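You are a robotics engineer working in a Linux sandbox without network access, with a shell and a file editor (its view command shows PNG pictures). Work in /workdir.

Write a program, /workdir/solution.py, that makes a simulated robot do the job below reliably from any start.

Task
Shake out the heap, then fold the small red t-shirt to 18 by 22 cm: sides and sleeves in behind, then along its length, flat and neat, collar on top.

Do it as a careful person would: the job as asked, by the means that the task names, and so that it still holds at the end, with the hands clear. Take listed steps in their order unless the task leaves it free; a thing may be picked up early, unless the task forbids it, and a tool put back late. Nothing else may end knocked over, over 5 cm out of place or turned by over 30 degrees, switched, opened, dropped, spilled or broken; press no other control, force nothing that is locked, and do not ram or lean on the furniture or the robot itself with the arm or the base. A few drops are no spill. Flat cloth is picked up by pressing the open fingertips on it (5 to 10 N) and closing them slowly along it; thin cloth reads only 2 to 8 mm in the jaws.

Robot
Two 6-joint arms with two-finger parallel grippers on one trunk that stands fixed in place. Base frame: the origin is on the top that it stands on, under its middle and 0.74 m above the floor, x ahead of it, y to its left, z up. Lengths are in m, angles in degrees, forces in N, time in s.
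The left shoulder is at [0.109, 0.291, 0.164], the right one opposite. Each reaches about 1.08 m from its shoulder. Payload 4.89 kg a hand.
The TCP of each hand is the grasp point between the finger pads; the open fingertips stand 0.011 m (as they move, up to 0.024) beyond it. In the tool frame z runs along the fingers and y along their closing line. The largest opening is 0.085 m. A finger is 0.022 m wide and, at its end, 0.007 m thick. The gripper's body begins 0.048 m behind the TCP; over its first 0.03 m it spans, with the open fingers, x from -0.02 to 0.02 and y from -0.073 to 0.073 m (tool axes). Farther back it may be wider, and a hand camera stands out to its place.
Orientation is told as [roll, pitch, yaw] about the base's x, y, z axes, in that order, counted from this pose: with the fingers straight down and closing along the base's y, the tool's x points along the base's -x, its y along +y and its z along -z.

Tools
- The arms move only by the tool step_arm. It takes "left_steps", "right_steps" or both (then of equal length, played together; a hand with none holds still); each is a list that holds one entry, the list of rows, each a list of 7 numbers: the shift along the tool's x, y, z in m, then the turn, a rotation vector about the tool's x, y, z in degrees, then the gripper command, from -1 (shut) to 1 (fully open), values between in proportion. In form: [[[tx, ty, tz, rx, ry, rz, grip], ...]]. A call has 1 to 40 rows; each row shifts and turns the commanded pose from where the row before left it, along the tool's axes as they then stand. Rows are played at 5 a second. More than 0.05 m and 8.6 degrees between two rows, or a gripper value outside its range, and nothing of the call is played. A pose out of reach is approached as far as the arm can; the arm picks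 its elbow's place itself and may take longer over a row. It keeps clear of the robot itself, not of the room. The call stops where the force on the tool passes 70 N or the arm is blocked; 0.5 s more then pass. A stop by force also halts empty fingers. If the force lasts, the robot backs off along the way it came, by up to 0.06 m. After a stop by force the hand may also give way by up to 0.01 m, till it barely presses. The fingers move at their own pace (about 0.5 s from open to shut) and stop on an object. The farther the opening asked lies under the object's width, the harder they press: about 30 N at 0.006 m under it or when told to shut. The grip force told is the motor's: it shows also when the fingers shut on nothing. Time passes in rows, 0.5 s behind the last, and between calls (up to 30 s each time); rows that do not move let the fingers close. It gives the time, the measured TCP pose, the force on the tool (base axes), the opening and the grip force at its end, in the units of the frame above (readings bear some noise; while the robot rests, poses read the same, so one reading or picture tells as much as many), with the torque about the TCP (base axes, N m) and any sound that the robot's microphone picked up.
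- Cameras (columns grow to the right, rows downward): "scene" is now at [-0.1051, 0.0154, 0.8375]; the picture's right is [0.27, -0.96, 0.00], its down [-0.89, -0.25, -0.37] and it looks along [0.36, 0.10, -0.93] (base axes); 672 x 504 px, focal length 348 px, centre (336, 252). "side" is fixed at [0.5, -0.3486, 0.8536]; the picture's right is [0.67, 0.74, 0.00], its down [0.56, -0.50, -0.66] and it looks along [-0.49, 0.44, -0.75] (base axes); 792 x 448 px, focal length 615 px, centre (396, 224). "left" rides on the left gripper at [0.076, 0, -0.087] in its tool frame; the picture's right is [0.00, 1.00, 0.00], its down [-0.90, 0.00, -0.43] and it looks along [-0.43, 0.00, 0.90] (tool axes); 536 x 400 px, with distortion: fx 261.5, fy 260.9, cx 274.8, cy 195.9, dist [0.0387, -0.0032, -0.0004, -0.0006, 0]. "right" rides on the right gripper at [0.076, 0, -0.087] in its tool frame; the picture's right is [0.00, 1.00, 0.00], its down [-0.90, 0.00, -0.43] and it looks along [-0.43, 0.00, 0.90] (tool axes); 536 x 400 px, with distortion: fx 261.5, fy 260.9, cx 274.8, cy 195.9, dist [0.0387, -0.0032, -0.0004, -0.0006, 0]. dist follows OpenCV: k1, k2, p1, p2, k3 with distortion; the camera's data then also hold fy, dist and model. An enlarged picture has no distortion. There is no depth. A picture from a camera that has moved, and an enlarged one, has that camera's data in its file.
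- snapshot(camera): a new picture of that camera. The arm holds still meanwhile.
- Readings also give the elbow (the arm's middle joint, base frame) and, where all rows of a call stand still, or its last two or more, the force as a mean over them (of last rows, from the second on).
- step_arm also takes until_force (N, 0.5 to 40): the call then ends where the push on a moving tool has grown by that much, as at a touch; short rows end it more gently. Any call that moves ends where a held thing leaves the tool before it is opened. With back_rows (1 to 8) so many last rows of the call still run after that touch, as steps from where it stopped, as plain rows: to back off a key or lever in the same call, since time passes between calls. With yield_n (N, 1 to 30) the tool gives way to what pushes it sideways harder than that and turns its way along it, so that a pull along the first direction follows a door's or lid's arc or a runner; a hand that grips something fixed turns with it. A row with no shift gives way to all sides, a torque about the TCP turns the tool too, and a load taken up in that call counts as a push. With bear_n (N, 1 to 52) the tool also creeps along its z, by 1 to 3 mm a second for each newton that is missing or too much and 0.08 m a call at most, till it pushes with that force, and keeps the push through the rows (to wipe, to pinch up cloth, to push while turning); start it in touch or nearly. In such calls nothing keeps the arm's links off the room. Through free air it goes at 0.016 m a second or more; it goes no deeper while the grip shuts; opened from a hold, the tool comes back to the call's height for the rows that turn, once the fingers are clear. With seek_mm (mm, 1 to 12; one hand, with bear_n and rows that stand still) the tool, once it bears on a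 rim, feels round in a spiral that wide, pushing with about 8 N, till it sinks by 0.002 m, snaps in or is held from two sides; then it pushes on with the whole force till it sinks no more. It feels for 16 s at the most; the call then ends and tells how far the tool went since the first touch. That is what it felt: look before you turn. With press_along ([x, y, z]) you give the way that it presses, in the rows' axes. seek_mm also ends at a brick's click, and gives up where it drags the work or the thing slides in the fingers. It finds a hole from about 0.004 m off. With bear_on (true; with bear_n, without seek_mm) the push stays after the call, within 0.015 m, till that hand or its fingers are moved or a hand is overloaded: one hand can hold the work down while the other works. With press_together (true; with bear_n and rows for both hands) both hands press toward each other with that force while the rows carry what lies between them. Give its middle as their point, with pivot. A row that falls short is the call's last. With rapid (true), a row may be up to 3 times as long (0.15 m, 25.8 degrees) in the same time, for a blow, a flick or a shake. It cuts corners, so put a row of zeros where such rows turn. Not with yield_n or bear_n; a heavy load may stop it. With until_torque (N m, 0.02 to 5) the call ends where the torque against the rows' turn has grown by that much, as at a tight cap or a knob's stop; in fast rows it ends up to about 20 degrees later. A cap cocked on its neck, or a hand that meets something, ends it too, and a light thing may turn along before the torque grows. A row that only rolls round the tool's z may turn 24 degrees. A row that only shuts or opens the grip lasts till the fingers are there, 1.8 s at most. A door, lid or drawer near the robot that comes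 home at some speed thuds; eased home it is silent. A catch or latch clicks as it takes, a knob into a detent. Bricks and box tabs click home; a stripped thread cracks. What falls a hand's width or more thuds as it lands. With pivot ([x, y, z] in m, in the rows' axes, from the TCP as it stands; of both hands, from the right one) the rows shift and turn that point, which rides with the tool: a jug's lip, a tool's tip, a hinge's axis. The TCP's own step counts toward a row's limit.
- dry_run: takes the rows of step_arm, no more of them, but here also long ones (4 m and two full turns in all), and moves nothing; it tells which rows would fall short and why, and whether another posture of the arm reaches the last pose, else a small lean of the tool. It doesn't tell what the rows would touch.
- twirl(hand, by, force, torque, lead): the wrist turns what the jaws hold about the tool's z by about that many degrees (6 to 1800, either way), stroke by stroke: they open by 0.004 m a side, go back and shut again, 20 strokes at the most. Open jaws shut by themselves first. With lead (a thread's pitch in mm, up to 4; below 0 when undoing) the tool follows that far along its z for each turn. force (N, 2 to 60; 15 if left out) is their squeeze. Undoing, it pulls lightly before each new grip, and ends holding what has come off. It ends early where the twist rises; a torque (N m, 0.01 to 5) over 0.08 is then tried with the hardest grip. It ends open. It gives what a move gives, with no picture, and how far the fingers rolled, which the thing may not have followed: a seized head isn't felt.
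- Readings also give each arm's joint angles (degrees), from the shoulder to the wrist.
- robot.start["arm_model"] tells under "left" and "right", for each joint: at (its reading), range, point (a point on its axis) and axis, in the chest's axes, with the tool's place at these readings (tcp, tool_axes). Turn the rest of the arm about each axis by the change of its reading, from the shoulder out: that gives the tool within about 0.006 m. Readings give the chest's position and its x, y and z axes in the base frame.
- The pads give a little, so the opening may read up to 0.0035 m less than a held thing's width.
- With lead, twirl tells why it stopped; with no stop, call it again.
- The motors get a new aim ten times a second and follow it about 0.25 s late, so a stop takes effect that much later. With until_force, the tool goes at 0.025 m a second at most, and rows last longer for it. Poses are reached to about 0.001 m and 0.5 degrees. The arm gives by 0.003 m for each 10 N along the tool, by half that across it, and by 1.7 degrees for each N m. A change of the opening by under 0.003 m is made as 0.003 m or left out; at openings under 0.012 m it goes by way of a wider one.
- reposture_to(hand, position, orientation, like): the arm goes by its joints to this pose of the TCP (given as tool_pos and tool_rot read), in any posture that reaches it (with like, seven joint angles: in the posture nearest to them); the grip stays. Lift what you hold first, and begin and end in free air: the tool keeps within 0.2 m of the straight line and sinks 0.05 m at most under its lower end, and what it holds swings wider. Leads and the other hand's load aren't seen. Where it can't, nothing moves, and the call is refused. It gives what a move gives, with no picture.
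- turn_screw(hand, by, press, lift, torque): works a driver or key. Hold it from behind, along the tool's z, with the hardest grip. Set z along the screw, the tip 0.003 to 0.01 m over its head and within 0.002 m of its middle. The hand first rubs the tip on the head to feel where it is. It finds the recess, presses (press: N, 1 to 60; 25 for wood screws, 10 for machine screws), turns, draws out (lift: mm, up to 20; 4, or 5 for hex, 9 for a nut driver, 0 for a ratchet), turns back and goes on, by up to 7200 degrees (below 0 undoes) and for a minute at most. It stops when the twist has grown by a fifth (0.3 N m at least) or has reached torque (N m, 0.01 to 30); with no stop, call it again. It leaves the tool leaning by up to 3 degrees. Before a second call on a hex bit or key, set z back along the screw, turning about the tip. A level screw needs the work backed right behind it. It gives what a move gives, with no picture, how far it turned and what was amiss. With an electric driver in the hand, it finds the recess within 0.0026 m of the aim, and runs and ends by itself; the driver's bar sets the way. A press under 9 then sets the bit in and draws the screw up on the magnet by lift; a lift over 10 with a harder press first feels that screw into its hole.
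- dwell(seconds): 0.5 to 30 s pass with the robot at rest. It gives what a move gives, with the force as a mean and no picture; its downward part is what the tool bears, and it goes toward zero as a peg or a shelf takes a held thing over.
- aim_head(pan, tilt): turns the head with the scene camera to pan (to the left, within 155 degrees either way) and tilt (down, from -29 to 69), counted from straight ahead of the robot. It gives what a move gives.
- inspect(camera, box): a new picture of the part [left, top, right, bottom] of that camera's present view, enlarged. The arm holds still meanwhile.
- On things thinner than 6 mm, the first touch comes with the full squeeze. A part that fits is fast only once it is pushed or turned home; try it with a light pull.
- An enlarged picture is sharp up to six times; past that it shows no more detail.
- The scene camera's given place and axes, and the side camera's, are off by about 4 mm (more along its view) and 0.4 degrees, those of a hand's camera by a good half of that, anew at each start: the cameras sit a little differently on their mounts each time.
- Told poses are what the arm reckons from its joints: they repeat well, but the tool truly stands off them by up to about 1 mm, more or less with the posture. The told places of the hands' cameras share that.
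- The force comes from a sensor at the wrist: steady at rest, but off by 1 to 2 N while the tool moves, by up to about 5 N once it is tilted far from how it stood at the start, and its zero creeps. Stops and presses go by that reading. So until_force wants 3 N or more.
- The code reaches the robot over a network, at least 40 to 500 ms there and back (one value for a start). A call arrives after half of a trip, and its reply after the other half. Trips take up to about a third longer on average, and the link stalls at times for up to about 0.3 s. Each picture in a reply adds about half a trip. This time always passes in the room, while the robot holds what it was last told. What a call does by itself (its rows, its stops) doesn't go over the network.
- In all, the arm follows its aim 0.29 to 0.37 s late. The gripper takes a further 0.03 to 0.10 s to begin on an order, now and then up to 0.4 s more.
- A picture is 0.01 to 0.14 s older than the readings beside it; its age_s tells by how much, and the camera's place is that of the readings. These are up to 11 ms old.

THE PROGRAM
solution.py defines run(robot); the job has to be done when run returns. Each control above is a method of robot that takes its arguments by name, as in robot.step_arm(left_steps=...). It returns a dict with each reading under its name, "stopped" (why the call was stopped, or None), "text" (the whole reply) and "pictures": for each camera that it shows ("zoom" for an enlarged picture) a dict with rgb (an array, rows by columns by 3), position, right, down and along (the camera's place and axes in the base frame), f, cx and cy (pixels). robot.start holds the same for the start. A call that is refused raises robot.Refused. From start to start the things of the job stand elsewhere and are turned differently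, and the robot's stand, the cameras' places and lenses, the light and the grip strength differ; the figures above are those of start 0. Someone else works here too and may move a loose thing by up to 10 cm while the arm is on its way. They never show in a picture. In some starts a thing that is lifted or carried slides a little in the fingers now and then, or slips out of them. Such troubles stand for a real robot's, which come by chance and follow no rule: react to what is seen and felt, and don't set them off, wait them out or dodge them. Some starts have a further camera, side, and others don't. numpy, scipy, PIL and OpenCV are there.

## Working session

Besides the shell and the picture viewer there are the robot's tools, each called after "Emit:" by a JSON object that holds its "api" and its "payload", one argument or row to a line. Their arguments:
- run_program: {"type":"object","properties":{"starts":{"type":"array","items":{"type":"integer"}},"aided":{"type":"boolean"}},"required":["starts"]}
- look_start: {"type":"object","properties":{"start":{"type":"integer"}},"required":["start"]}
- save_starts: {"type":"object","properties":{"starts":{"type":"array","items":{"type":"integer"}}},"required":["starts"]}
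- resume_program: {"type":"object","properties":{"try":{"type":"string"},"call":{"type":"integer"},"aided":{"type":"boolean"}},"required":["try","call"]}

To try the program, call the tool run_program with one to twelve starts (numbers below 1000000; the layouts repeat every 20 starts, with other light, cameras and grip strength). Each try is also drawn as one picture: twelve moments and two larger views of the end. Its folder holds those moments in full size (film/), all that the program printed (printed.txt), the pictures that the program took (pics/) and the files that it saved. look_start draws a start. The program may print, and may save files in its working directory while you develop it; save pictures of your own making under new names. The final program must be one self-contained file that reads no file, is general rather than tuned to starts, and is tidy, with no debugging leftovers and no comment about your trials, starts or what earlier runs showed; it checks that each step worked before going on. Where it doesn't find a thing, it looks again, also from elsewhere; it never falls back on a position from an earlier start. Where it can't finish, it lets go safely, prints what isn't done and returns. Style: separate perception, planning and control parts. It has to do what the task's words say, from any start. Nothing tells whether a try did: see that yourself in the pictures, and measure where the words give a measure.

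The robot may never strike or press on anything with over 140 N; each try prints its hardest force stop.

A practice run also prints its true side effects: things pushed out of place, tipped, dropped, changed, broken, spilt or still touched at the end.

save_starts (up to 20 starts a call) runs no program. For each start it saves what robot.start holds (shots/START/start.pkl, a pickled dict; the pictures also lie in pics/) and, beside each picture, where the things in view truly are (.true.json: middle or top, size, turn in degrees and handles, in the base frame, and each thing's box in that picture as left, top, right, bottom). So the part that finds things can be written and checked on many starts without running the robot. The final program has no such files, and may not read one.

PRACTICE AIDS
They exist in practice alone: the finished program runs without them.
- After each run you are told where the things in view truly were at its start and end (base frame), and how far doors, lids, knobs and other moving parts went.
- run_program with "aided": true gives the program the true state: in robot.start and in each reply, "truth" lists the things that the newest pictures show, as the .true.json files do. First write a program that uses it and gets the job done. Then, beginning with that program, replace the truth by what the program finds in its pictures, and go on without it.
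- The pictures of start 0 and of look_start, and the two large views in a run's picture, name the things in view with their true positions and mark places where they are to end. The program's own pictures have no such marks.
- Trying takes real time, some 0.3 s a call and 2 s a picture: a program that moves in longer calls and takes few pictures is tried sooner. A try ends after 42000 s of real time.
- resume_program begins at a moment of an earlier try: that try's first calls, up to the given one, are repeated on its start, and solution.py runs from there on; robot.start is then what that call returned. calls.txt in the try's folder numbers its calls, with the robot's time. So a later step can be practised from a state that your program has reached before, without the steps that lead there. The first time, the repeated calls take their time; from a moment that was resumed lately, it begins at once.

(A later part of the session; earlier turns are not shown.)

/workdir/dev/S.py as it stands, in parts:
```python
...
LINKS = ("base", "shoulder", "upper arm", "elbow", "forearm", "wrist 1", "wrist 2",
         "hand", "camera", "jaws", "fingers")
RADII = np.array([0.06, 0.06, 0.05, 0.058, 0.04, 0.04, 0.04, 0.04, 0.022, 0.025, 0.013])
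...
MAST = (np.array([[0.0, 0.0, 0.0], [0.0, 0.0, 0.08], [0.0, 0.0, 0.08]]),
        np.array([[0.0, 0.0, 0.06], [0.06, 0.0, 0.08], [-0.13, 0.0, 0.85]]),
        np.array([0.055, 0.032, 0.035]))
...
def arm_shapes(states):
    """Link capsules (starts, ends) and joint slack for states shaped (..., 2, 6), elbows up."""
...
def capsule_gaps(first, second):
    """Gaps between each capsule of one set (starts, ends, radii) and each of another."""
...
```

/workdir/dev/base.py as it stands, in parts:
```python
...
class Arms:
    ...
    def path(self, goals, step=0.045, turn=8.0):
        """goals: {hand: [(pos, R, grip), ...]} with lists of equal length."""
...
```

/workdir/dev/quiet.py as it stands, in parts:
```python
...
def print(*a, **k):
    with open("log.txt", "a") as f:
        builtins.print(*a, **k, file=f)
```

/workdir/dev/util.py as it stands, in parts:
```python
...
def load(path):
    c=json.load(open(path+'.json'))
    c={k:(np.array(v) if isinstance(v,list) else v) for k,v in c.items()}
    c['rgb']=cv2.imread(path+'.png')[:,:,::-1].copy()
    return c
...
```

```bash
cd /workdir; cat src/p2a.py src/p2b.py src/p3.py
```

```text
# --------------------------------------------------------------------------
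# Planning: the arms' shape and clear paths
# --------------------------------------------------------------------------

SHOULDERS = np.array([[0.06, 0.42, 0.164], [0.06, -0.42, 0.164]])
UPPER_ARM, FOREARM, WRIST_OFFSET, WRIST_LINK, HAND_LENGTH = 0.425, 0.392, 0.134, 0.1, 0.242
FINGERTIP = 0.0247
TOOL_DOWN = np.diag([-1.0, 1.0, -1.0])
LINKS = ("base", "shoulder", "upper arm", "elbow", "forearm", "wrist 1", "wrist 2",
         "hand", "camera", "jaws", "fingers")
RADII = np.array([0.06, 0.06, 0.05, 0.058, 0.04, 0.04, 0.04, 0.04, 0.022, 0.025, 0.013])
ELBOW_BULGE = 0.07
MAST = (np.array([[0.0, 0.0, 0.0], [0.0, 0.0, 0.08], [0.0, 0.0, 0.08]]),
        np.array([[0.0, 0.0, 0.06], [0.06, 0.0, 0.08], [-0.13, 0.0, 0.85]]),
        np.array([0.055, 0.032, 0.035]))


def tool_axes(states):
    """Rotation matrices of the tool for hand states of any leading shape."""
    turns = Rotation.from_euler("xyz", states.reshape(-1, 6)[:, 3:]).as_matrix()
    return (turns @ TOOL_DOWN).reshape(states.shape[:-1] + (3, 3))


def arm_shapes(states):
    """Link capsules (starts, ends) and joint slack for states shaped (..., 2, 6), elbows up."""
    side = np.array([1.0, -1.0])
    axes = tool_axes(states)
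    x, y, z = axes[..., 0], axes[..., 1], axes[..., 2]
    tcp = states[..., :3] - FINGERTIP * z
    wrist = tcp - HAND_LENGTH * z
    away = wrist - SHOULDERS
    radius = np.hypot(away[..., 0], away[..., 1])
    swing = (np.arctan2(away[..., 1], away[..., 0])
             + side * np.arcsin(np.minimum(WRIST_OFFSET / radius, 0.99)))
    forward = np.stack([np.cos(swing), np.sin(swing), np.zeros_like(swing)], -1)
    rightward = np.cross(forward, UP)
    inward = side[:, None] * rightward
    link = np.cross(rightward, z)
    bend = np.linalg.norm(link, axis=-1)
    link = unit(link)
    knuckle = wrist - WRIST_LINK * link
    out, rise = ((knuckle - SHOULDERS) * forward).sum(-1), knuckle[..., 2] - SHOULDERS[:, 2]
    reach = np.hypot(out, rise)
    cosine = (UPPER_ARM ** 2 + reach ** 2 - FOREARM ** 2) / (2 * UPPER_ARM * reach)
    lift = (np.arctan2(out, rise) - np.arccos(np.clip(cosine, -1, 1)))[..., None]
    elbow = SHOULDERS + UPPER_ARM * (np.sin(lift) * forward + np.cos(lift) * UP)
    fore = knuckle - 0.127 * inward
    roll = states[..., 5] - swing
    roll = roll + wrap(np.arctan2(-(y * link).sum(-1), -(x * link).sum(-1)) - roll)
    shoulder = np.broadcast_to(SHOULDERS, elbow.shape)
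    ends = [(shoulder - 0.16 * UP, shoulder + 0.02 * UP),
            (shoulder + 0.038 * inward, shoulder + 0.158 * inward),
            (shoulder + 0.138 * inward, elbow + 0.138 * inward),
            (elbow + 0.007 * inward, elbow + 0.147 * inward),
            (elbow + 0.007 * inward, fore),
            (fore - 0.02 * inward, fore + 0.12 * inward),
            (knuckle - 0.01 * link, knuckle + 0.11 * link),
            (wrist - 0.02 * z, tcp - 0.09 * z),
            (tcp + 0.03 * x - 0.11 * z, tcp + 0.076 * x - 0.095 * z),
            (tcp - 0.04 * y - 0.06 * z, tcp + 0.04 * y - 0.06 * z),
            (tcp - 0.06 * z, tcp + 0.01 * z)]
    slack = np.stack([radius - 0.2, reach - 0.15, 0.785 - reach, 0.2 * (bend - 0.5),
                      0.1 * (2.85 - np.abs(roll))], -1)
    return np.stack([a for a, _ in ends], -2), np.stack([b for _, b in ends], -2), slack


def robot_capsules(states):
    starts, ends, _ = arm_shapes(states)
    return [capsule for arm in (0, 1) for capsule in zip(starts[arm], ends[arm], RADII)]


def capsule_gaps(first, second):
    """Gaps between each capsule of one set (starts, ends, radii) and each of another."""
    p, q = first[0][..., :, None, :], second[0][..., None, :, :]
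    d, e = first[1][..., :, None, :] - p, second[1][..., None, :, :] - q
    r = p - q
    dd, ee, de, dr, er = (np.einsum("...i,...i", u, v) for u, v in ((d, d), (e, e), (d, e), (d, r), (e, r)))
    s = np.clip((de * er - dr * ee) / np.maximum(dd * ee - de * de, 1e-12), 0, 1)
    t = np.clip((de * s + er) / ee, 0, 1)
    s = np.clip((de * t - dr) / dd, 0, 1)
    between = r + d * s[..., None] - e * t[..., None]
    return np.sqrt(np.einsum("...i,...i", between, between)) - first[2][:, None] - second[2]


def clearances(states, room):
    """For states shaped (n, 2, 6), every spare distance (n, m); all are positive in a safe pose."""
    starts, ends, slack = arm_shapes(states)

    def links(first, last=None, arm=slice(None)):
        part = slice(LINKS.index(first), last and LINKS.index(last) + 1)
        return starts[:, arm, part], ends[:, arm, part], RADII[part]

    tips = np.stack([starts, ends], -1)[:, :, 1:]
    bulge = np.where(np.array(LINKS) == "elbow", ELBOW_BULGE, RADII + 0.008)[1:, None]
    low_starts, low_ends, low_radii = links("hand")
    low = np.stack([low_starts, low_ends], 2)
    parts = [slack,
             capsule_gaps(links("base", "upper arm"), links("wrist 1")).min(-2) - 0.05,
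             capsule_gaps(links("upper arm"), MAST).min(-1) - 0.025,
             capsule_gaps(links("shoulder", arm=0), links("shoulder", arm=1)).min(-1) - 0.025,
             room.far - 0.008 - tips[..., 0, :] - bulge,
             tips[..., 1, :] - bulge - room.right - 0.004,
             room.thing_gap(low) - low_radii - 0.004,
             low[..., :-1, 2] - low_radii[:-1] - 0.012]
    return np.concatenate([part.reshape(len(states), -1) for part in parts], 1)


def relax(path, give, room):
    """Bend a path smoothly, each figure by about its give (0: fixed), till the arms are clear."""
    count = len(path)
    give = np.broadcast_to(give, path.shape).reshape(count, 12)
    loose = np.flatnonzero(give.ravel() > 0)
    scale = give.max(0)
    columns = np.flatnonzero(scale > 0)
    steps = np.diff(np.eye(count), axis=0)
    smooth = np.kron(12 * steps.T @ steps, np.diag(1 / np.where(scale > 0, scale, 1) ** 2))
    spring = smooth[np.ix_(loose, loose)] + np.diag(1 / give.ravel()[loose] ** 2)
    nudges = 1e-3 * np.eye(12)[columns].reshape(-1, 1, 2, 6)
    # A tight pose that the arms are in already only has to be left.
    given = np.minimum(clearances(path[:1], room) - 0.004, 0) * (not give[0].any())
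    wanted = 0.004 + given * np.clip(1.2 - np.arange(count) / 5, 0, 1)[:, None]
    change = np.zeros(path.size)
    for _ in range(16):
        bent = path + change.reshape(path.shape)
        lack = np.minimum(clearances(bent, room) - wanted, 0)
        if lack.min() > -0.004:
            return bent
        tight = np.flatnonzero(lack.min(1) < 0)
        nudged = clearances((bent[tight] + nudges).reshape(-1, 2, 6), room).reshape(len(columns), len(tight), -1)
        slopes = (nudged - wanted[tight] - lack[tight]) * (lack[tight] < 0) / 1e-3
        stiffness, push = np.zeros((path.size, path.size)), np.zeros(path.size)
        for k, row in enumerate(tight):
            at = 12 * row + columns
            stiffness[np.ix_(at, at)] = slopes[:, k] @ slopes[:, k].T / 0.001 ** 2
            push[at] = -slopes[:, k] @ lack[row] / 0.001 ** 2
        step = np.linalg.solve(stiffness[np.ix_(loose, loose)] + spring,
                               push[loose] - 0.15 * spring @ change[loose])
        change[loose] += step / max(1.0, 2 * np.abs(step / give.ravel()[loose]).max())
    raise Setback("no clear path for the arms")


def join(waypoints, step, turn=0.12):
    """A path through waypoints whose rows shift and turn no more than asked."""
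    path = [waypoints[0]]
    for start, end in zip(waypoints, waypoints[1:]):
        change = end - start
        angles = Rotation.from_matrix(tool_axes(start).transpose(0, 2, 1) @ tool_axes(end)).magnitude()
        angles = np.maximum(angles, np.abs(change[:, 5]))
        rows = max((np.linalg.norm(change[:, :3], axis=1) + FINGERTIP * angles).max() / step, angles.max() / turn, 1)
        path.extend(np.linspace(start, end, math.ceil(rows - 1e-6) + 1)[1:])


# --------------------------------------------------------------------------
# Planning: grips and moves with the cloth
# --------------------------------------------------------------------------

Grip = namedtuple("Grip", "place closing")

PARK = np.array([[0.45, 0.41, 0.22], [0.45, -0.30, 0.22]])
HANG = np.array([0.40, 0.05, 0.52])
HOVER = 0.09
LEAN = np.array([0.0, 0.0, 0.0, 0.4, 0.4, 0.2])
ROAM = np.array([0.06, 0.06, 0.03, 0.4, 0.4, 0.3])


def raised(state, height):
    return state + np.r_[0, 0, height, 0, 0, 0]


def bar_angle(state):
    """How far the line from the right hand to the left is turned from the base's y."""
    return wrap(heading(state[0, :2] - state[1, :2]) - math.pi / 2)


def hand_span(state):
    return np.linalg.norm(state[0, :2] - state[1, :2])


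def bar_pose(state, middle, angle):
    """Upright hands as far apart as now and turned along with the line between them."""
    half = hand_span(state) / 2 * np.array([-math.sin(angle), math.cos(angle), 0])
    pose = np.zeros((2, 6))
    pose[:, :3] = middle + half, middle - half
    pose[:, 5] = state[:, 5] + angle - bar_angle(state)
    return pose


def bar_path(state, stations, step):
    """A path of both hands through stations (x, y, z, angle), keeping their span."""
    marks = [np.r_[state[:, :3].mean(0), bar_angle(state)]]
    for station in stations:
        change = station - marks[-1]
        rows = max((np.linalg.norm(change[:3]) + abs(change[3]) * hand_span(state) / 2) / step,
                   abs(change[3]) / 0.11, 1)
        marks.extend(np.linspace(marks[-1], station, math.ceil(rows) + 1)[1:])
    path = np.array([bar_pose(state, mark[:3], mark[3]) for mark in marks])
    fading = np.clip(1 - np.arange(len(path)) / 6, 0, 1)[:, None, None]
    return path + fading * (state - path[0])


def held_from_start(path, give):
    give = np.broadcast_to(give, path.shape).copy()
    give[0] = 0
    return give


def travel_path(state, goal, room, back_off=0.0):
    """A clear path for empty hands, which first back off along their fingers."""
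    backed = state.copy()
    backed[:, :3] -= back_off * tool_axes(state)[:, :, 2]
    first = join([state, backed], 0.02) if back_off else state[None]
    path = np.concatenate([first, join([backed, raised(goal, 0.03), goal], 0.04)[1:]])
    give = held_from_start(path, ROAM)
    give[:len(first), :, :3] = 0
    give[-1] = 0
    return relax(path, give, room)


def park_pose(state, room):
    pose = np.column_stack([PARK, np.zeros((2, 2)), state[:, 5].clip(-1.6, 1.6)])
    return relax(pose[None], ROAM, room)[0]


def plan_pinch(grips, carry, room):
    """Choose hands and turns for two grips. Gives the hover, the pinch and the carrying path.

    carry maps the pinching pose to the path that follows it.
    """
    options = []
    for pair, flips in itertools.product((grips, grips[::-1]), itertools.product((0, math.pi), repeat=2)):
        pinch = np.array([[*grip.place, 0, 0, 0, wrap(grip.closing - math.pi / 2 + flip)]
                          for grip, flip in zip(pair, flips)])
        if abs(bar_angle(pinch)) > 2.1:
            continue
        wish = np.concatenate([[raised(pinch, HOVER), raised(pinch, HOVER / 2)], carry(pinch)])
        give = np.broadcast_to(LEAN, wish.shape).copy()
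        give[2, :, 3:] = 0, 0.15, 0.05
        try:
            path = relax(wish, give, room)
        except Setback:
            continue
        bends = ((path - wish) ** 2).sum((1, 2))
        if np.abs(path[2, :, 4]).max() < 0.55:
            options.append((2 * bends[2] + bends.mean() + 0.01 * np.abs(path[:, :, 5]).mean(), path))
    if not options:
        raise Setback("the hands cannot reach the places to pinch")
    path = min(options, key=lambda option: option[0])[1]
    return path[0], path[2], path[3:]


def lift_path(pinch):
    start = np.r_[pinch[:, :2].mean(0), 0.05, bar_angle(pinch)]
    return bar_path(pinch, [start, np.r_[HANG, 0]], 0.04)


def stretch_path(state, span):
    half = (span - hand_span(state)) / 2 * np.r_[unit(state[0, :3] - state[1, :3]), 0, 0, 0]
    return join([state, state + [half, -half]], 0.005)


def shake_path(state, slack):
    """Quick strokes up and down, with the cloth just short of taut."""
    eased = stretch_path(state, hand_span(state) - slack)[-1]
    return np.array([raised(eased, 0.05 * way) for way in (0, 1, 1, -1, -1, 1, 1, -1, -1, 0)])


def lay_path(state, end, way, angle, length, room):
    """Let the cloth's lowest edge touch the table, then draw it out along a way to the hands' end."""
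    drag = 0.03
    start = end - way * (length + drag)
    stations = [np.r_[start - 0.01 * way, length + 0.04, angle], np.r_[end - drag * way, 0.03, angle],
                np.r_[end, 0.012, angle]]
    path = bar_path(state, np.array(stations), 0.035)
    give = held_from_start(path, LEAN)
    give[1:, :, :2] = 0.004
    return relax(path, give, room)


def fold_path(pinch, line, inward, tilt, end_height, arch=0.85):
    """Arcs that carry both grips over a fold line, the hands tipping to point back at it."""
    reach = (line - pinch[:, :2]) @ inward
    rows = math.ceil(max(math.pi * reach.max() / 0.03, 10))
    path = np.repeat(pinch[None], rows + 1, 0)
    for row, share in zip(path, np.linspace(0, 1, rows + 1)):
        row[:, :2] += (reach * (1 - math.cos(math.pi * share)))[:, None] * inward
        row[:, 2] = arch * reach * math.sin(math.pi * share) + end_height * min(1, 4 * share)
        tip = Rotation.from_rotvec(tilt * share * np.r_[across(inward), 0])
        turned = (tip * Rotation.from_euler("xyz", pinch[:, 3:])).as_euler("xyz")
        row[:, 3:] += wrap(turned - row[:, 3:])
    return path


# --------------------------------------------------------------------------
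# Control
# --------------------------------------------------------------------------

OPEN_WIDTH = 0.085
COMPLIANCE = np.array([0.00015, 0.00015, 0.0003])


class Arms:
    """Plays paths on the robot and keeps track of where the hands were told to be."""

    def __init__(self, robot):
        self.robot = robot
        self.state = np.zeros((2, 6))
        self.opening = OPEN_WIDTH
        self.take(robot.start)

    def take(self, reply):
        """Take in a reply's readings. Gives how far the hands are from where they were sent."""
        self.widths = np.array([reply[hand + "_grip_width"] for hand in HANDS])
        self.forces = np.array([reply[hand + "_contact_force"] for hand in HANDS])
        read = np.array([[*reply[hand + "_tool_pos"], *np.radians(reply[hand + "_tool_rot"])] for hand in HANDS])
        read[:, :3] += FINGERTIP * tool_axes(read)[:, :, 2] - COMPLIANCE * self.forces
        off = np.column_stack([read[:, :3] - self.state[:, :3], wrap(read[:, 3:] - self.state[:, 3:])])
        # The told orientation is truer than a reading under load, unless the hand was stopped.
        off[np.abs(off[:, 3:]).max(1) < 0.025, 3:] = 0
        self.state = self.state + off
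        return np.linalg.norm(off[:, :3], axis=1).max()

    def play(self, path, openings=None, **options):
        """Move along a path. Gives whether a touch that was asked for ended it."""
        openings = np.broadcast_to(self.opening if openings is None else openings, len(path))
        share = 3 if options.get("rapid") else 1
        rows, state = [], self.state
        for goal, opening in zip(path, openings):
            rows += [(pose, opening) for pose in join([state, goal], 0.049 * share, 0.144 * share)[1:]]
            state = goal
        for first in range(0, len(rows), 40):
            poses, gaps = map(np.array, zip(*rows[first:first + 40]))
            reply = self.robot.step_arm(**self.steps(poses, gaps), **options)
            self.state, self.opening = poses[-1], gaps[-1]
            missed = self.take(reply)
            if reply["stopped"]:
                if "until_force" in options and "as much as was asked" in reply["stopped"]:
                    return True
                raise Setback(reply["stopped"])
            if missed > 0.03:
                raise Setback("a hand fell short of its path")
        return False

    def steps(self, poses, openings):
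        """The rows of step_arm for both hands: shifts and turns along the tool's own axes."""
        poses = np.concatenate([self.state[None], poses])
        axes = tool_axes(poses)
        tcp = poses[..., :3] - FINGERTIP * axes[..., 2]
        steps = {}
        for arm, hand in enumerate(HANDS):
            back = axes[:-1, arm].transpose(0, 2, 1)
            shifts = np.einsum("nij,nj->ni", back, np.diff(tcp[:, arm], axis=0))
            turns = Rotation.from_matrix(back @ axes[1:, arm]).as_rotvec(degrees=True)
            grips = np.clip(2 * openings / OPEN_WIDTH - 1, -1, 1)
            steps[hand + "_steps"] = [np.column_stack([shifts, turns, grips]).tolist()]
        return steps

    def travel(self, goal, room, opening=None, back_off=0.0):
        self.play(travel_path(self.state, goal, room, back_off)[1:], opening)

    def pinch(self, pose, height):
        """Press the open fingertips on cloth of about this height and close them slowly."""
        self.play(join([self.state, raised(pose, height + 0.01)], 0.03)[1:])
        self.play(join([self.state, raised(pose, -0.004)], 0.005)[1:], until_force=4)
        openings = np.r_[self.opening, np.linspace(self.opening, 0, 5)]
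        self.play([self.state] * len(openings), openings, bear_n=6)

    def release(self, opening):
        self.play([self.state] * 2, opening)


class Cameras:
    def __init__(self, robot):
        self.robot = robot
        robot.aim_head(pan=0, tilt=58)
        self.whole = self.snapshot("scene")

    def snapshot(self, camera):
        return self.robot.snapshot(camera=camera)["pictures"][camera]

    def enlarged(self, points):
        """A new, enlarged picture of the scene camera that takes in these points."""
        pixels = project(self.whole, points)
        size = self.whole["rgb"].shape[1::-1]
        box = np.r_[pixels.min(0).clip(0, size), pixels.max(0).clip(0, size)].round().astype(int)
        return self.robot.inspect(camera="scene", box=box.tolist())["pictures"]["zoom"]
```

```bash
cd /workdir; cat dev/e5.py dev/e6.py dev/mock1.py dev/quiet.py dev/ids.py
```

```text
import time
class Tap:
    """dev: logs every call"""
    def __init__(s, robot):
        s.r = robot; s.start = robot.start; s.Refused = robot.Refused; s.T = None; s.n = 0
        s.note(robot.start)
    def note(s, r):
        for t in r.get("truth", []) or []:
            if "shirt" in t["name"]:
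                s.T = t
                print("   TRUTH", {k: v for k, v in t.items() if k not in ("name", "box")})
    def __getattr__(s, name):
        def call(**kw):
            t = time.time()
            r = getattr(s.r, name)(**kw)
            s.n += 1
            o = {k: v for k, v in kw.items() if not k.endswith("_steps")}
            n = len(kw["left_steps"][0]) if "left_steps" in kw else ""
            print("#%d" % s.n, name, n, o, "real %.0f" % (time.time() - t), "clock", r.get("clock"), r.get("stopped") or "")
            if name == "step_arm":
                for h in HANDS:
                    print("     ", h[0], r[h + "_tool_pos"], r[h + "_tool_rot"], "F", r[h + "_contact_force"], "w", r[h + "_grip_width"], r[h + "_grip_force"])
                extra = [l for l in r["text"].split("\n") if not l.startswith(("left_", "right_", "clock", "chest", "head", "left joints", "right joints", "stopped"))]
                if extra: print("      TEXT", extra)
            elif kw.get("camera") == "scene":
                s.note(r)
            return r
        return call

def run(robot):
    i = IDS[tuple(robot.start["left_tool_pos"])]
    # hemclose, laydir, (hem closing, sleeve closing, tilt, opening) x2, (inset, tilt, opening)
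    V = {0: ("A", 1, ("P", "P", 40, .04), ("L", "L", 0, .04), (0.012, 40, .04)),
         1: ("A", -1, ("L", "P", 40, .04), ("P", "L", 0, .04), (0.012, 0, .04)),
         2: ("T", 1, ("P", "P", 0, .04), ("L", "L", 40, .04), (0.025, 40, .04)),
         3: ("T", -1, ("D", "P", 40, .04), ("P", "P", 40, .03), (0.015, 40, .055)),
         4: ("X", 1, ("P", "L", 40, .03), ("D", "P", 0, .04), (0.015, 0, .055)),
         5: ("X", -1, ("L", "P", 0, .04), ("P", "L", 40, .04), (0.012, 60, .04)),
         6: ("A", -1, ("P", "P", 60, .03), ("D", "L", 40, .04), (0.025, 0, .04)),
         7: ("A", 1, ("L", "L", 60, .04), ("P", "P", 60, .04), (0.02, 40, .06)),
         9: ("T", 1, ("D", "L", 0, .04), ("L", "P", 60, .03), (0.008, 40, .04)),
         12: ("X", 1, ("P", "P", 40, .04), ("L", "P", 0, .03), (0.012, 40, .04)),
         13: ("A", 1, ("L", "P", 0, .03), ("P", "L", 0, .03), (0.012, 20, .04)),
         14: ("A", -1, ("D", "P", 60, .04), ("L", "L", 40, .04), (0.015, 60, .055))}[i]
    print("variant", i, V)
    robot = Tap(robot)
    arms, cams = Arms(robot), Cameras(robot)
    room = Room(cams.whole, robot_capsules(arms.state))
    print("room", room.far, room.right)
    bias = np.zeros(2)

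    def look(back=0.05):
        arms.travel(park_pose(arms.state, room), room, back_off=back)
        return shirt_on_table(cams.enlarged([[x, y, 0] for x in (0.08, room.far) for y in (-0.27, 0.36)]), room)

    def take(outline, grips, carry, opening, height, use_shift=False):
        hover, pose, path = plan_pinch(grips, carry, room)
        print("pinch", pose[:, :2].round(3).tolist(), np.degrees(pose[:, 3:]).round().tolist())
        arms.travel(hover, room, opening)
        shift, fit = cloth_shift(outline, [cams.snapshot(h) for h in HANDS], pose[:, :2])
        print("shift", shift.round(4), round(float(fit), 3))
        move = np.r_[shift, 0, 0, 0, 0] * (use_shift and fit > 0.6)
        arms.pinch(pose + move, height)
        return path + move, shift

    def shake_out(path):
        arms.play(path)
        taut = arms.play(stretch_path(arms.state, 0.54)[1:], until_force=3)
        print("span", hand_span(arms.state), taut)
        arms.play(shake_path(arms.state, 0.008), rapid=True)
        pic = cams.enlarged([[HANG[0], HANG[1] + s * 0.3, z] for s in (1, -1) for z in (0.0, 0.54)])
        o = shirt_in_air(pic, arms.state)
        length = arms.state[:, 2].mean() - o.ring[:, 1].min()
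        print("hang length", length, "area", o.area)
        return length

    try:
        arms.travel(park_pose(arms.state, room), room, 0.0)
        o = look(0)
        a, b = max(itertools.combinations(o.corners(), 2), key=lambda p: np.linalg.norm(p[0].place - p[1].place))
        grips = [Grip(c.place - 0.015 * c.outward, heading(across(c.outward))) for c in (a, b)]
        path, _ = take(o, grips, lift_path, 0.04, 0.015)
        length = shake_out(path)
        arms.play(lay_path(arms.state, np.array([min(room.far - 0.13, 0.54), 0.04]), np.array([1.0, 0]), 0, min(0.33, max(0.27, length)), room)[1:])
        arms.release(0.04)
        o = look()
        oc = np.array(robot.T["own_corners"])[:, :2]
        a, b = (oc[0], oc[1]) if oc[0][1] > oc[1][1] else (oc[1], oc[0])
        u = unit(a - b); v = -across(u)
        if V[0] == "A":
            grips = [Grip(a - 0.018 * u + 0.012 * v, heading(u)), Grip(b + 0.018 * u + 0.012 * v, heading(u))]
        elif V[0] == "X":
            grips = [Grip(a - 0.012 * u + 0.014 * v, heading(v)), Grip(b + 0.012 * u + 0.014 * v, heading(v))]
        else:
            grips = [Grip(a - 0.014 * u + 0.014 * v, heading(u + v)), Grip(b + 0.014 * u + 0.014 * v, heading(v - u))]
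        end, way = np.array([min(room.far - 0.288, 0.372), -0.16]), np.array([0, -1.0])
        ang = V[1] * math.pi / 2
        def carry(p):
            up = lift_path(p)
            return np.concatenate([up, bar_path(up[-1], np.array([np.r_[end - 0.45 * way, 0.46, ang], np.r_[end, 0.02, ang]]), 0.05)[1:]])
        path, _ = take(o, grips, carry, 0.04, 0.005)
        shake_out(path[:np.argmax(path[:, 0, 2]) + 1])
        arms.play(lay_path(arms.state, end, way, ang, 0.42, room)[1:])
        cams.snapshot("scene")
        arms.release(0.04)
        o = look()
        oc = np.array(robot.T["own_corners"])[:, :2]
        hem = (oc[0] + oc[1]) / 2
        v = unit(np.array(robot.T["neck"][:2]) - hem)
        u = -across(v)
        # scene-frame pose
        cs = np.array([c.place for c in o.corners()])
        seen = [cs[np.argmin(np.linalg.norm(cs - c, axis=1))] for c in oc[:2]]
        d = np.mean(seen, 0) - hem
        print("hem seen minus truth", d.round(4), "hem width", np.linalg.norm(oc[0] - oc[1]))
        if np.linalg.norm(d) < 0.02: hem = hem + d
        for side, (hc, sc, tilt, w) in zip((-1, 1), V[2:4]):
            out = side * u
            lat, lon = (o.ring - hem) @ out, (o.ring - hem) @ v
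            zone = lon > 0.2
            tipp = o.ring[np.argmax(np.where(zone, lat, -1))]
            near = o.inside[np.linalg.norm(o.inside - tipp, axis=1) < 0.03]
            sleeve = tipp + 0.016 * unit(near.mean(0) - tipp)
            edge = np.median(lat[(lon > 0.02) & (lon < 0.06) & (lat > 0)])
            print("side", side, "edge", edge, "sleeve", (tipp - hem) @ out, (tipp - hem) @ v)
            g1 = Grip(sleeve, heading(out if sc == "P" else v))
            g2 = {"P": Grip(hem + (edge - w / 2 + 0.01) * out + 0.014 * v, heading(out)),
                  "L": Grip(hem + (edge - 0.01) * out + (w / 2 - 0.002) * v, heading(v)),
                  "D": Grip(hem + (edge - 0.013) * out + 0.013 * v, heading(out + v))}[hc]
            line = hem + 0.09 * out
            try:
                path, _ = take(o, [g1, g2], lambda p: fold_path(p, line, -out, math.radians(tilt), 0.014), w, 0.005, True)
            except Setback as e:
                print("SETBACK", e); arms.release(0.04); o = look(); continue
            print("fold end", path[-1, :, :3].round(3).tolist(), np.degrees(path[-1, :, 3:]).round().tolist())
            arms.play(path)
            for h in HANDS: cams.snapshot(h)
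            arms.release(0.03)
            o = look()
        lat, lon = (o.ring - hem) @ u, (o.ring - hem) @ v
        zone = (lon > 0.3) & (lon < 0.39)
        lo, hi = np.median(lat[zone & (lat < 0)]), np.median(lat[zone & (lat > 0)])
        inset, tilt, w = V[4]
        grips, tops = [], []
        for l in (lo + 0.02, hi - 0.02):
            top = lon[np.abs(l - lat) < 0.008].max(); tops.append(top)
            grips.append(Grip(hem + l * u + (top - inset) * v, heading(v)))
        print("width", lo, hi, "tops", tops, "len", lon.max(), lon.min())
        line = hem + 0.217 * v
        path, _ = take(o, grips, lambda p: fold_path(p, line, -v, math.radians(tilt), 0.025), w, 0.01, True)
        print("fold end", path[-1, :, :3].round(3).tolist(), np.degrees(path[-1, :, 3:]).round().tolist())
        k = len(path) // 2
        arms.play(path[:k]); cams.snapshot("scene")
        arms.play(path[k:])
        for h in HANDS: cams.snapshot(h)
        arms.release(0.03)
        o = look()
        print("final", cv2.minAreaRect(o.ring.astype(np.float32)))
    except Setback as e:
        print("SETBACK", e)
        cams.snapshot("scene")

import pickle
def run(robot):
    arms = Arms(robot)
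    class R:
        far = 5; right = -5
        def thing_gap(s, p): return np.ones(p.shape[:-1])
    rng = np.random.default_rng(int(robot.start["left_tool_pos"][0] * 1e4))
    arms.play(join([arms.state, np.array([[0.4, 0.3, 0.3, 0, 0, 0], [0.4, -0.25, 0.3, 0, 0, 0]])], 0.04)[1:], 0.0)
    out = []
    while len(out) < 260:
        c = np.array([rng.uniform(0.3, 0.42), rng.uniform(-0.18, 0.28), rng.uniform(0.02, 0.5)])
        ang = rng.choice([-1, 1]) * rng.uniform(1.0, 1.8)
        span = rng.uniform(0.11, 0.2) if rng.random() < 0.6 else rng.uniform(0.2, 0.32)
        e = np.array([-math.sin(ang), math.cos(ang), 0])
        st = np.zeros((2, 6)); st[0, :3] = c + span / 2 * e; st[1, :3] = c - span / 2 * e
        st[:, 3:5] = rng.normal(0, 0.35, (2, 2)); st[:, 5] = rng.uniform(-2.8, 2.8, 2)
        a, b, slack = arm_shapes(st)
        gaps = capsule_gaps((a[0], b[0], RADII), (a[1], b[1], RADII))
        if not 0.0 < gaps.min() < 0.06 or slack.min() < 0: continue
        cl = clearances(st[None], R())[0]
        if np.sum(cl < 0) > np.sum(gaps[1:, 1:].min(1) < 0.025): continue
        pre = st.copy(); pre[0, :3] += 0.07 * e + [0, 0.05, 0]; pre[1, :3] -= 0.07 * e + [0, 0.05, 0]
        pre[:, 3:5] *= 0.7
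        mid = np.array([[0.4, 0.3, 0.3, 0, 0, st[0, 5]], [0.4, -0.25, 0.3, 0, 0, st[1, 5]]])
        try:
            r = robot.dry_run(**arms.steps(np.array([mid, pre, st]), np.zeros(3)))
            out.append((st, gaps, r["text"]))
        except robot.Refused as x:
            out.append((st, gaps, "REFUSED " + str(x)))
    pickle.dump(out, open("dry.pkl", "wb"))
import sys, pickle, json, copy, runpy, numpy as np, cv2
from scipy.spatial.transform import Rotation as Rot
sys.path.insert(0,'/workdir/dev')
import kin, util
RD=np.diag([-1.,1,-1]); H=('left','right')
half=[(0.15,0),(0.145,0.28),(0.165,0.255),(0.225,0.32),(0.135,0.40),(0.055,0.43),(0.03,0.413),(0,0.41)]
poly=np.array(half+[(-a,b) for a,b in half[::-1]])
G=np.stack(np.meshgrid(np.arange(-.23,.23,.002),np.arange(0,.44,.002)),-1).reshape(-1,2)
G=G[[cv2.pointPolygonTest(poly.astype(np.float32),(float(a),float(b)),False)>=0 for a,b in G]]
KEY=np.array([(0.15,0),(-0.15,0),(0.225,0.32),(-0.225,0.32),(0,0.41)])
G=np.vstack([KEY,G])
class Mock:
    class Refused(Exception): pass
    def __init__(s,i,noise=0):
        s.start=pickle.load(open(f'/workdir/shots/{i}/start.pkl','rb'))
        s.start['truth']=json.load(open(f'/workdir/shots/{i}/pics/000_scene.true.json'))['things']
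        s.st={k:v for k,v in s.start.items() if k not in('pictures','arm_model')}
        s.P={h:(np.array(s.st[h+'_tool_pos']),Rot.from_euler('xyz',s.st[h+'_tool_rot'],degrees=True).as_matrix()@RD) for h in H}
        s.pts=None; s.lays=0; s.held=None; s.high=False; s.rng=np.random.default_rng(i); s.noise=noise
        s.scene=s.start['pictures']['scene']; s.st['stopped']=None
    def tips(s): return np.array([s.P[h][0]+0.0247*s.P[h][1][:,2] for h in H])
    def reply(s):
        r=copy.deepcopy(s.st); r['pictures']={}; return r
    def aim_head(s,pan,tilt): return s.reply()
    def dwell(s,seconds): s.st['clock']+=seconds; return s.reply()
    def cloth(s):
        if s.held is not None and s.high:
            t=s.tips(); u=(t[0]-t[1])/np.linalg.norm(t[0]-t[1]); m=t.mean(0)
            d=np.abs(G[:,1]-0.29) if s.lays==0 else G[:,1]
            return m+G[:,:1]*u-d[:,None]*[0,0,1]
        if s.pts is not None: return np.c_[s.pts,np.full(len(s.pts),0.003)]
    def render(s,cam):
        cam=dict(cam); c=s.cloth(); h,w=cam['rgb'].shape[:2]
        if c is None:
            g=np.stack(np.meshgrid(np.arange(0,.5,.002),np.arange(-.2,.3,.002)),-1).reshape(-1,2); g=np.c_[g,np.full(len(g),.003)]
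            uv=util.project(s.scene,g).astype(int); p=s.scene['rgb'][uv[:,1].clip(0,503),uv[:,0].clip(0,671)].astype(float)
            c=g[(p[:,1]<0.5*p[:,0])&(p[:,1]-p[:,2]<0.27*(p[:,0]-p[:,2]))]
        im=np.zeros((h,w,3),np.uint8); im[:]=(170,135,85); m=np.zeros((h,w),np.uint8)
        c=c[(c-cam['position'])@cam['along']>0.03]
        uv=util.project(cam,c).astype(int); k=(uv[:,0]>=0)&(uv[:,0]<w)&(uv[:,1]>=0)&(uv[:,1]<h); m[uv[k,1],uv[k,0]]=1
        m=cv2.morphologyEx(m,cv2.MORPH_CLOSE,np.ones((7,7),np.uint8)); im[m>0]=(180,55,50); cam['rgb']=im; return cam
    def truth(s):
        if s.pts is None: return s.st['truth']
        return [dict(name='shirt',own_corners=np.c_[s.pts[:4],np.zeros(4)].round(3).tolist(),neck=[*s.pts[4].round(3),0])]
    def snapshot(s,camera):
        cam=dict(s.start['pictures'][camera])
        if camera in H:
            p,R=s.P[camera]; cam.update(position=p+R@[.076,0,-.087],right=R@[0,1,0],down=R@[-.9026,0,-.4305],along=R@[-.4305,0,.9026])
        if camera!='scene' or s.pts is not None: cam=s.render(cam)
        return dict(stopped=None,text='',truth=s.truth(),pictures={camera:cam})
    def inspect(s,camera,box):
        json.dumps(box); cam=dict(s.scene); l,t,r,b=box; k=min(672/(r-l),504/(b-t))
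        cam.update(f=cam['f']*k,cx=(cam['cx']-l)*k,cy=(cam['cy']-t)*k)
        return dict(stopped=None,text='',truth=s.truth(),pictures={'zoom':s.render(cam)})
    def step_arm(s,left_steps=None,right_steps=None,rapid=False,until_force=None,bear_n=None,**kw):
        st={h:x[0] for h,x in (('left',left_steps),('right',right_steps)) if x}
        assert len({len(x) for x in st.values()})==1
        n=len(next(iter(st.values()))); assert 1<=n<=40
        P=s.P; k=3 if rapid else 1; w=[1,1,0,0]; s.st['stopped']=None
        for i in range(n):
            for h,x in st.items():
                r=x[i]; json.dumps(r)
                assert np.linalg.norm(r[:3])<=0.05*k and np.linalg.norm(r[3:6])<=8.6*k and -1<=r[6]<=1,(h,i,r)
                p,R=P[h]; P[h]=(p+R@r[:3],R@Rot.from_rotvec(r[3:6],degrees=True).as_matrix()); s.st[h+'_grip_width']=(r[6]+1)/2*0.085
            t=s.tips(); shut=s.st['left_grip_width']<0.001
            if shut and s.held is None and t[:,2].max()<0.03: s.held=t; s.high=False
            if s.held is not None:
                if shut: s.high|=t[:,2].min()>0.35
                else: s.drop(t)
            if s.held is not None:
                for h in H: s.st[h+'_grip_width']=0.0035
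            C={h:kin.posture(h,*P[h]) for h in P}
            if any(c is None for c in C.values()): print('!! unreachable',i,{h:P[h][0] for h in P}); continue
            e=[kin.extent(c[0]) for c in C.values()]
            w=[min(w[0],*[kin.selfgap(c[0])[0] for c in C.values()]),min(w[1],kin.pairgap(C['left'][0],C['right'][0])[0]),max(w[2],e[0][0],e[1][0]),min(w[3],e[1][1])]
            if until_force and (t[:,2].min()<0.003 or (s.high and s.held is not None and np.linalg.norm(t[0]-t[1])>(0.45 if s.lays==0 else 0.27))):
                s.st['stopped']='the force on the tool changed by as much as was asked'; n=i+1; break
        if w[0]<0.035 or w[1]<0.015 or w[3]<-0.585: print('!! tight',np.round(w,3),{h:P[h][0].round(3) for h in P})
        for h,(p,R) in P.items():
            s.st[h+'_tool_pos']=p.round(4).tolist(); s.st[h+'_tool_rot']=Rot.from_matrix(R@RD).as_euler('xyz',degrees=True).round(1).tolist()
        s.st['clock']=round(s.st['clock']+n*0.2+0.8,1)
        return s.reply()
    def drop(s,t):
        a,b=s.held[:,:2],t[:,:2]; s.held=None
        if s.high:
            u=(b[0]-b[1])/np.linalg.norm(b[0]-b[1]); m=b.mean(0)+s.noise*s.rng.normal(size=2)*0.008
            th=s.noise*s.rng.normal()*0.04; u=u*np.cos(th)+np.array([-u[1],u[0]])*np.sin(th)
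            v=np.array([-u[1],u[0]])
            if s.lays==0: s.pts=m+G[:,:1]*u+np.abs(G[:,1:]-0.29)*v*(-np.sign(v[0]))
            else: s.pts=m+G[:,:1]*u+(G[:,1:]-0.01)*v*np.sign(v[1])
            s.lays+=1
        elif s.pts is not None:
            m=(a+b)/2; u=(m[0]-m[1])/np.linalg.norm(m[0]-m[1]); nrm=np.array([-u[1],u[0]]); nrm*=np.sign(nrm@(a-b).mean(0))
            d=(s.pts-m[0])@nrm; s.pts=s.pts-2*np.maximum(d,0)[:,None]*nrm
        s.high=False
if __name__=='__main__':
    for i in map(int,sys.argv[1:]):
        m=Mock(i,1); runpy.run_path('/workdir/solution.py')['run'](m); print('== mock',i,'clock',m.st['clock'])

import builtins
def print(*a, **k):
    with open("log.txt", "a") as f:
        builtins.print(*a, **k, file=f)

IDS = {(0.539, 0.4574, 0.3305): 0, (0.5064, 0.3688, 0.3645): 1, (0.5185, 0.3588, 0.3179): 2, (0.5197, 0.3051, 0.3383): 3, (0.4682, 0.3083, 0.3246): 4, (0.4673, 0.3103, 0.3704): 5, (0.4527, 0.3315, 0.3112): 6, (0.4733, 0.4235, 0.3513): 7, (0.5337, 0.4353, 0.3402): 8, (0.4661, 0.3892, 0.2649): 9, (0.6255, 0.4323, 0.291): 10, (0.6132, 0.4833, 0.3233): 11, (0.5192, 0.3907, 0.3418): 12, (0.5506, 0.4234, 0.3537): 13, (0.5179, 0.2162, 0.2771): 14, (0.567, 0.4535, 0.286): 15, (0.546, 0.5118, 0.3631): 16, (0.5106, 0.341, 0.3666): 17, (0.6139, 0.4712, 0.2849): 18, (0.4882, 0.2764, 0.2892): 19}
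```

```bash
cd /workdir; cat > dev/t_dry.py <<'E'
import pickle, glob, numpy as np, collections, re, sys
sys.path.insert(0,'dev')
from S import *
D=[]
for f in glob.glob('runs/008_start*/dry.pkl'): D+=pickle.load(open(f,'rb'))
print(len(D))
c=collections.Counter(re.sub(r'[-\d.]+','#',t) for _,_,t in D)
for k,v in c.most_common(12): print(v,k[:400].replace('\n',' | '))
E
python3 dev/t_dry.py
```

```text
1040
896 every row is in reach
32 left hand would fall short: row # (row #: the arm would meet the other arm; short by # m and # degrees; another posture of the arm reaches the last pose) | right hand would fall short: row # (row #: the arm would meet the other arm; short by # m and # degrees; another posture of the arm reaches the last pose)
31 left hand would fall short: row # (row #: the arm would meet the other arm; short by # m and # degrees; another posture of the arm reaches the last pose)
16 left hand would fall short: row # (row #: the arm would meet the robot's body; short by # m and # degrees; another posture of the arm reaches the last pose)
8 right hand would fall short: row # (row #: the arm would meet the other arm; short by # m and # degrees; another posture of the arm reaches the last pose)
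8 left hand would fall short: row #, # (row #: the arm would meet the other arm; short by # m and # degrees; another posture of the arm reaches the last pose) | right hand would fall short: row # (row #: the arm would meet the other arm; short by # m and # degrees; another posture of the arm reaches the last pose)
7 right hand would fall short: row #, # (row #: the arm would meet the other arm; short by # m and # degrees; another posture of the arm reaches the last pose)
6 left hand would fall short: row # (row #: the arm would meet the other arm; short by # m and # degrees; another posture of the arm reaches the last pose) | right hand would fall short: row #, # (row #: the arm would meet the other arm; short by # m and # degrees; another posture of the arm reaches the last pose)
5 left hand would fall short: row #, # (row #: the arm would meet the robot's body; short by # m and # degrees; another posture of the arm reaches the last pose)
5 left hand would fall short: row #, # (row #: the arm would meet the other arm; short by # m and # degrees; another posture of the arm reaches the last pose) | right hand would fall short: row #, # (row #: the arm would meet the other arm; short by # m and # degrees; another posture of the arm reaches the last pose)
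4 left hand would fall short: row #, # (row #: the arm would meet the other arm; short by # m and # degrees; another posture of the arm reaches the last pose) | right hand would fall short: row # (row #: the arm would meet the other arm; short by # m and # degrees; no clear posture reaches the last pose from here; it does with the tool turned by [#, #, #] degrees about the base axes)
4 right hand would fall short: row # (row #: the arm would meet the robot's body; short by # m and # degrees; another posture of the arm reaches the last pose)
```

```bash
cd /workdir; cat >> dev/t_dry.py <<'E'
ok=[];bad=[];body=[]
for st,g,t in D:
    rows=re.findall(r'fall short: row ([\d, ]+) \(',t)
    if t.startswith('every'): ok.append((st,g))
    elif all(r.strip()=='3' for r in rows):
        (bad if 'other arm' in t else body).append((st,g,t))
print(len(ok),len(bad),len(body))
def amin(g):
    i,j=np.unravel_index(g.argmin(),g.shape); return LINKS[i],LINKS[j],round(float(g.min()),3)
by=collections.defaultdict(lambda:[[],[]])
for st,g in ok:
    a,b,m=amin(g); by[tuple(sorted((a,b)))][0].append(m)
for st,g,t in bad:
    a,b,m=amin(g); by[tuple(sorted((a,b)))][1].append(m)
for k,(o,b) in sorted(by.items(),key=lambda kv:-len(kv[1][0])):
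    print(k,'ok',len(o),'min',sorted(o)[:5],'bad',len(b),sorted(b)[::-1][:8])
print()
for st,g,t in body[:30]:
    a,b,s=arm_shapes(st)
    arm=0 if t.startswith('left') else 1
    gm=capsule_gaps((a[arm],b[arm],RADII),MAST)
    gs=capsule_gaps((a[arm,:3],b[arm,:3],RADII[:3]),(a[arm,5:],b[arm,5:],RADII[5:]))
    print(arm,st[arm,:3].round(2),np.degrees(st[arm,3:]).round(),'mast',LINKS[gm[2:].min(1).argmin()+2],gm[2:].min(1).argmin(),gm[2:].min(0).round(3),'self',gs.min().round(3),re.findall(r'short by [\d.]+ m and [\d.]+',t))
E
python3 dev/t_dry.py | tail -n +14
```

```text
896 72 0
('wrist 2', 'wrist 2') ok 195 min [0.002, 0.002, 0.002, 0.002, 0.004] bad 3 [0.015, 0.007, 0.005]
('jaws', 'jaws') ok 166 min [0.0, 0.001, 0.002, 0.002, 0.003] bad 0 []
('hand', 'wrist 2') ok 126 min [0.001, 0.001, 0.001, 0.003, 0.003] bad 18 [0.019, 0.019, 0.017, 0.014, 0.01, 0.009, 0.009, 0.007]
('camera', 'jaws') ok 116 min [0.0, 0.002, 0.003, 0.004, 0.005] bad 0 []
('camera', 'hand') ok 66 min [0.003, 0.004, 0.004, 0.005, 0.007] bad 0 []
('wrist 1', 'wrist 2') ok 39 min [0.0, 0.001, 0.01, 0.01, 0.01] bad 27 [0.025, 0.024, 0.022, 0.022, 0.021, 0.021, 0.02, 0.019]
('camera', 'camera') ok 38 min [0.002, 0.002, 0.006, 0.008, 0.009] bad 0 []
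('hand', 'jaws') ok 37 min [0.001, 0.004, 0.007, 0.008, 0.008] bad 0 []
('hand', 'upper arm') ok 16 min [0.012, 0.019, 0.019, 0.021, 0.023] bad 4 [0.026, 0.01, 0.007, 0.002]
('hand', 'hand') ok 15 min [0.002, 0.009, 0.01, 0.01, 0.013] bad 0 []
('camera', 'wrist 2') ok 14 min [0.01, 0.016, 0.02, 0.026, 0.028] bad 0 []
('elbow', 'wrist 2') ok 13 min [0.016, 0.026, 0.035, 0.037, 0.04] bad 0 []
('elbow', 'hand') ok 12 min [0.012, 0.037, 0.037, 0.038, 0.041] bad 10 [0.047, 0.037, 0.037, 0.03, 0.02, 0.013, 0.008, 0.008]
('jaws', 'wrist 2') ok 9 min [0.006, 0.023, 0.03, 0.036, 0.047] bad 1 [0.044]
('upper arm', 'wrist 2') ok 7 min [0.001, 0.005, 0.023, 0.035, 0.038] bad 1 [0.018]
('camera', 'upper arm') ok 5 min [0.029, 0.029, 0.043, 0.056, 0.059] bad 1 [0.02]
('forearm', 'hand') ok 4 min [0.027, 0.035, 0.045, 0.056] bad 1 [0.004]
('camera', 'elbow') ok 4 min [0.034, 0.037, 0.043, 0.051] bad 3 [0.038, 0.035, 0.008]
('jaws', 'shoulder') ok 3 min [0.037, 0.05, 0.059] bad 1 [0.008]
('fingers', 'jaws') ok 3 min [0.041, 0.048, 0.053] bad 0 []
('forearm', 'wrist 2') ok 2 min [0.015, 0.059] bad 0 []
('camera', 'shoulder') ok 2 min [0.036, 0.038] bad 0 []
('jaws', 'upper arm') ok 1 min [0.032] bad 0 []
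('hand', 'shoulder') ok 1 min [0.058] bad 0 []
('fingers', 'shoulder') ok 1 min [0.054] bad 0 []
('elbow', 'jaws') ok 1 min [0.052] bad 0 []
('forearm', 'wrist 1') ok 0 min [] bad 1 [0.007]
('hand', 'wrist 1') ok 0 min [] bad 1 [0.015]
```

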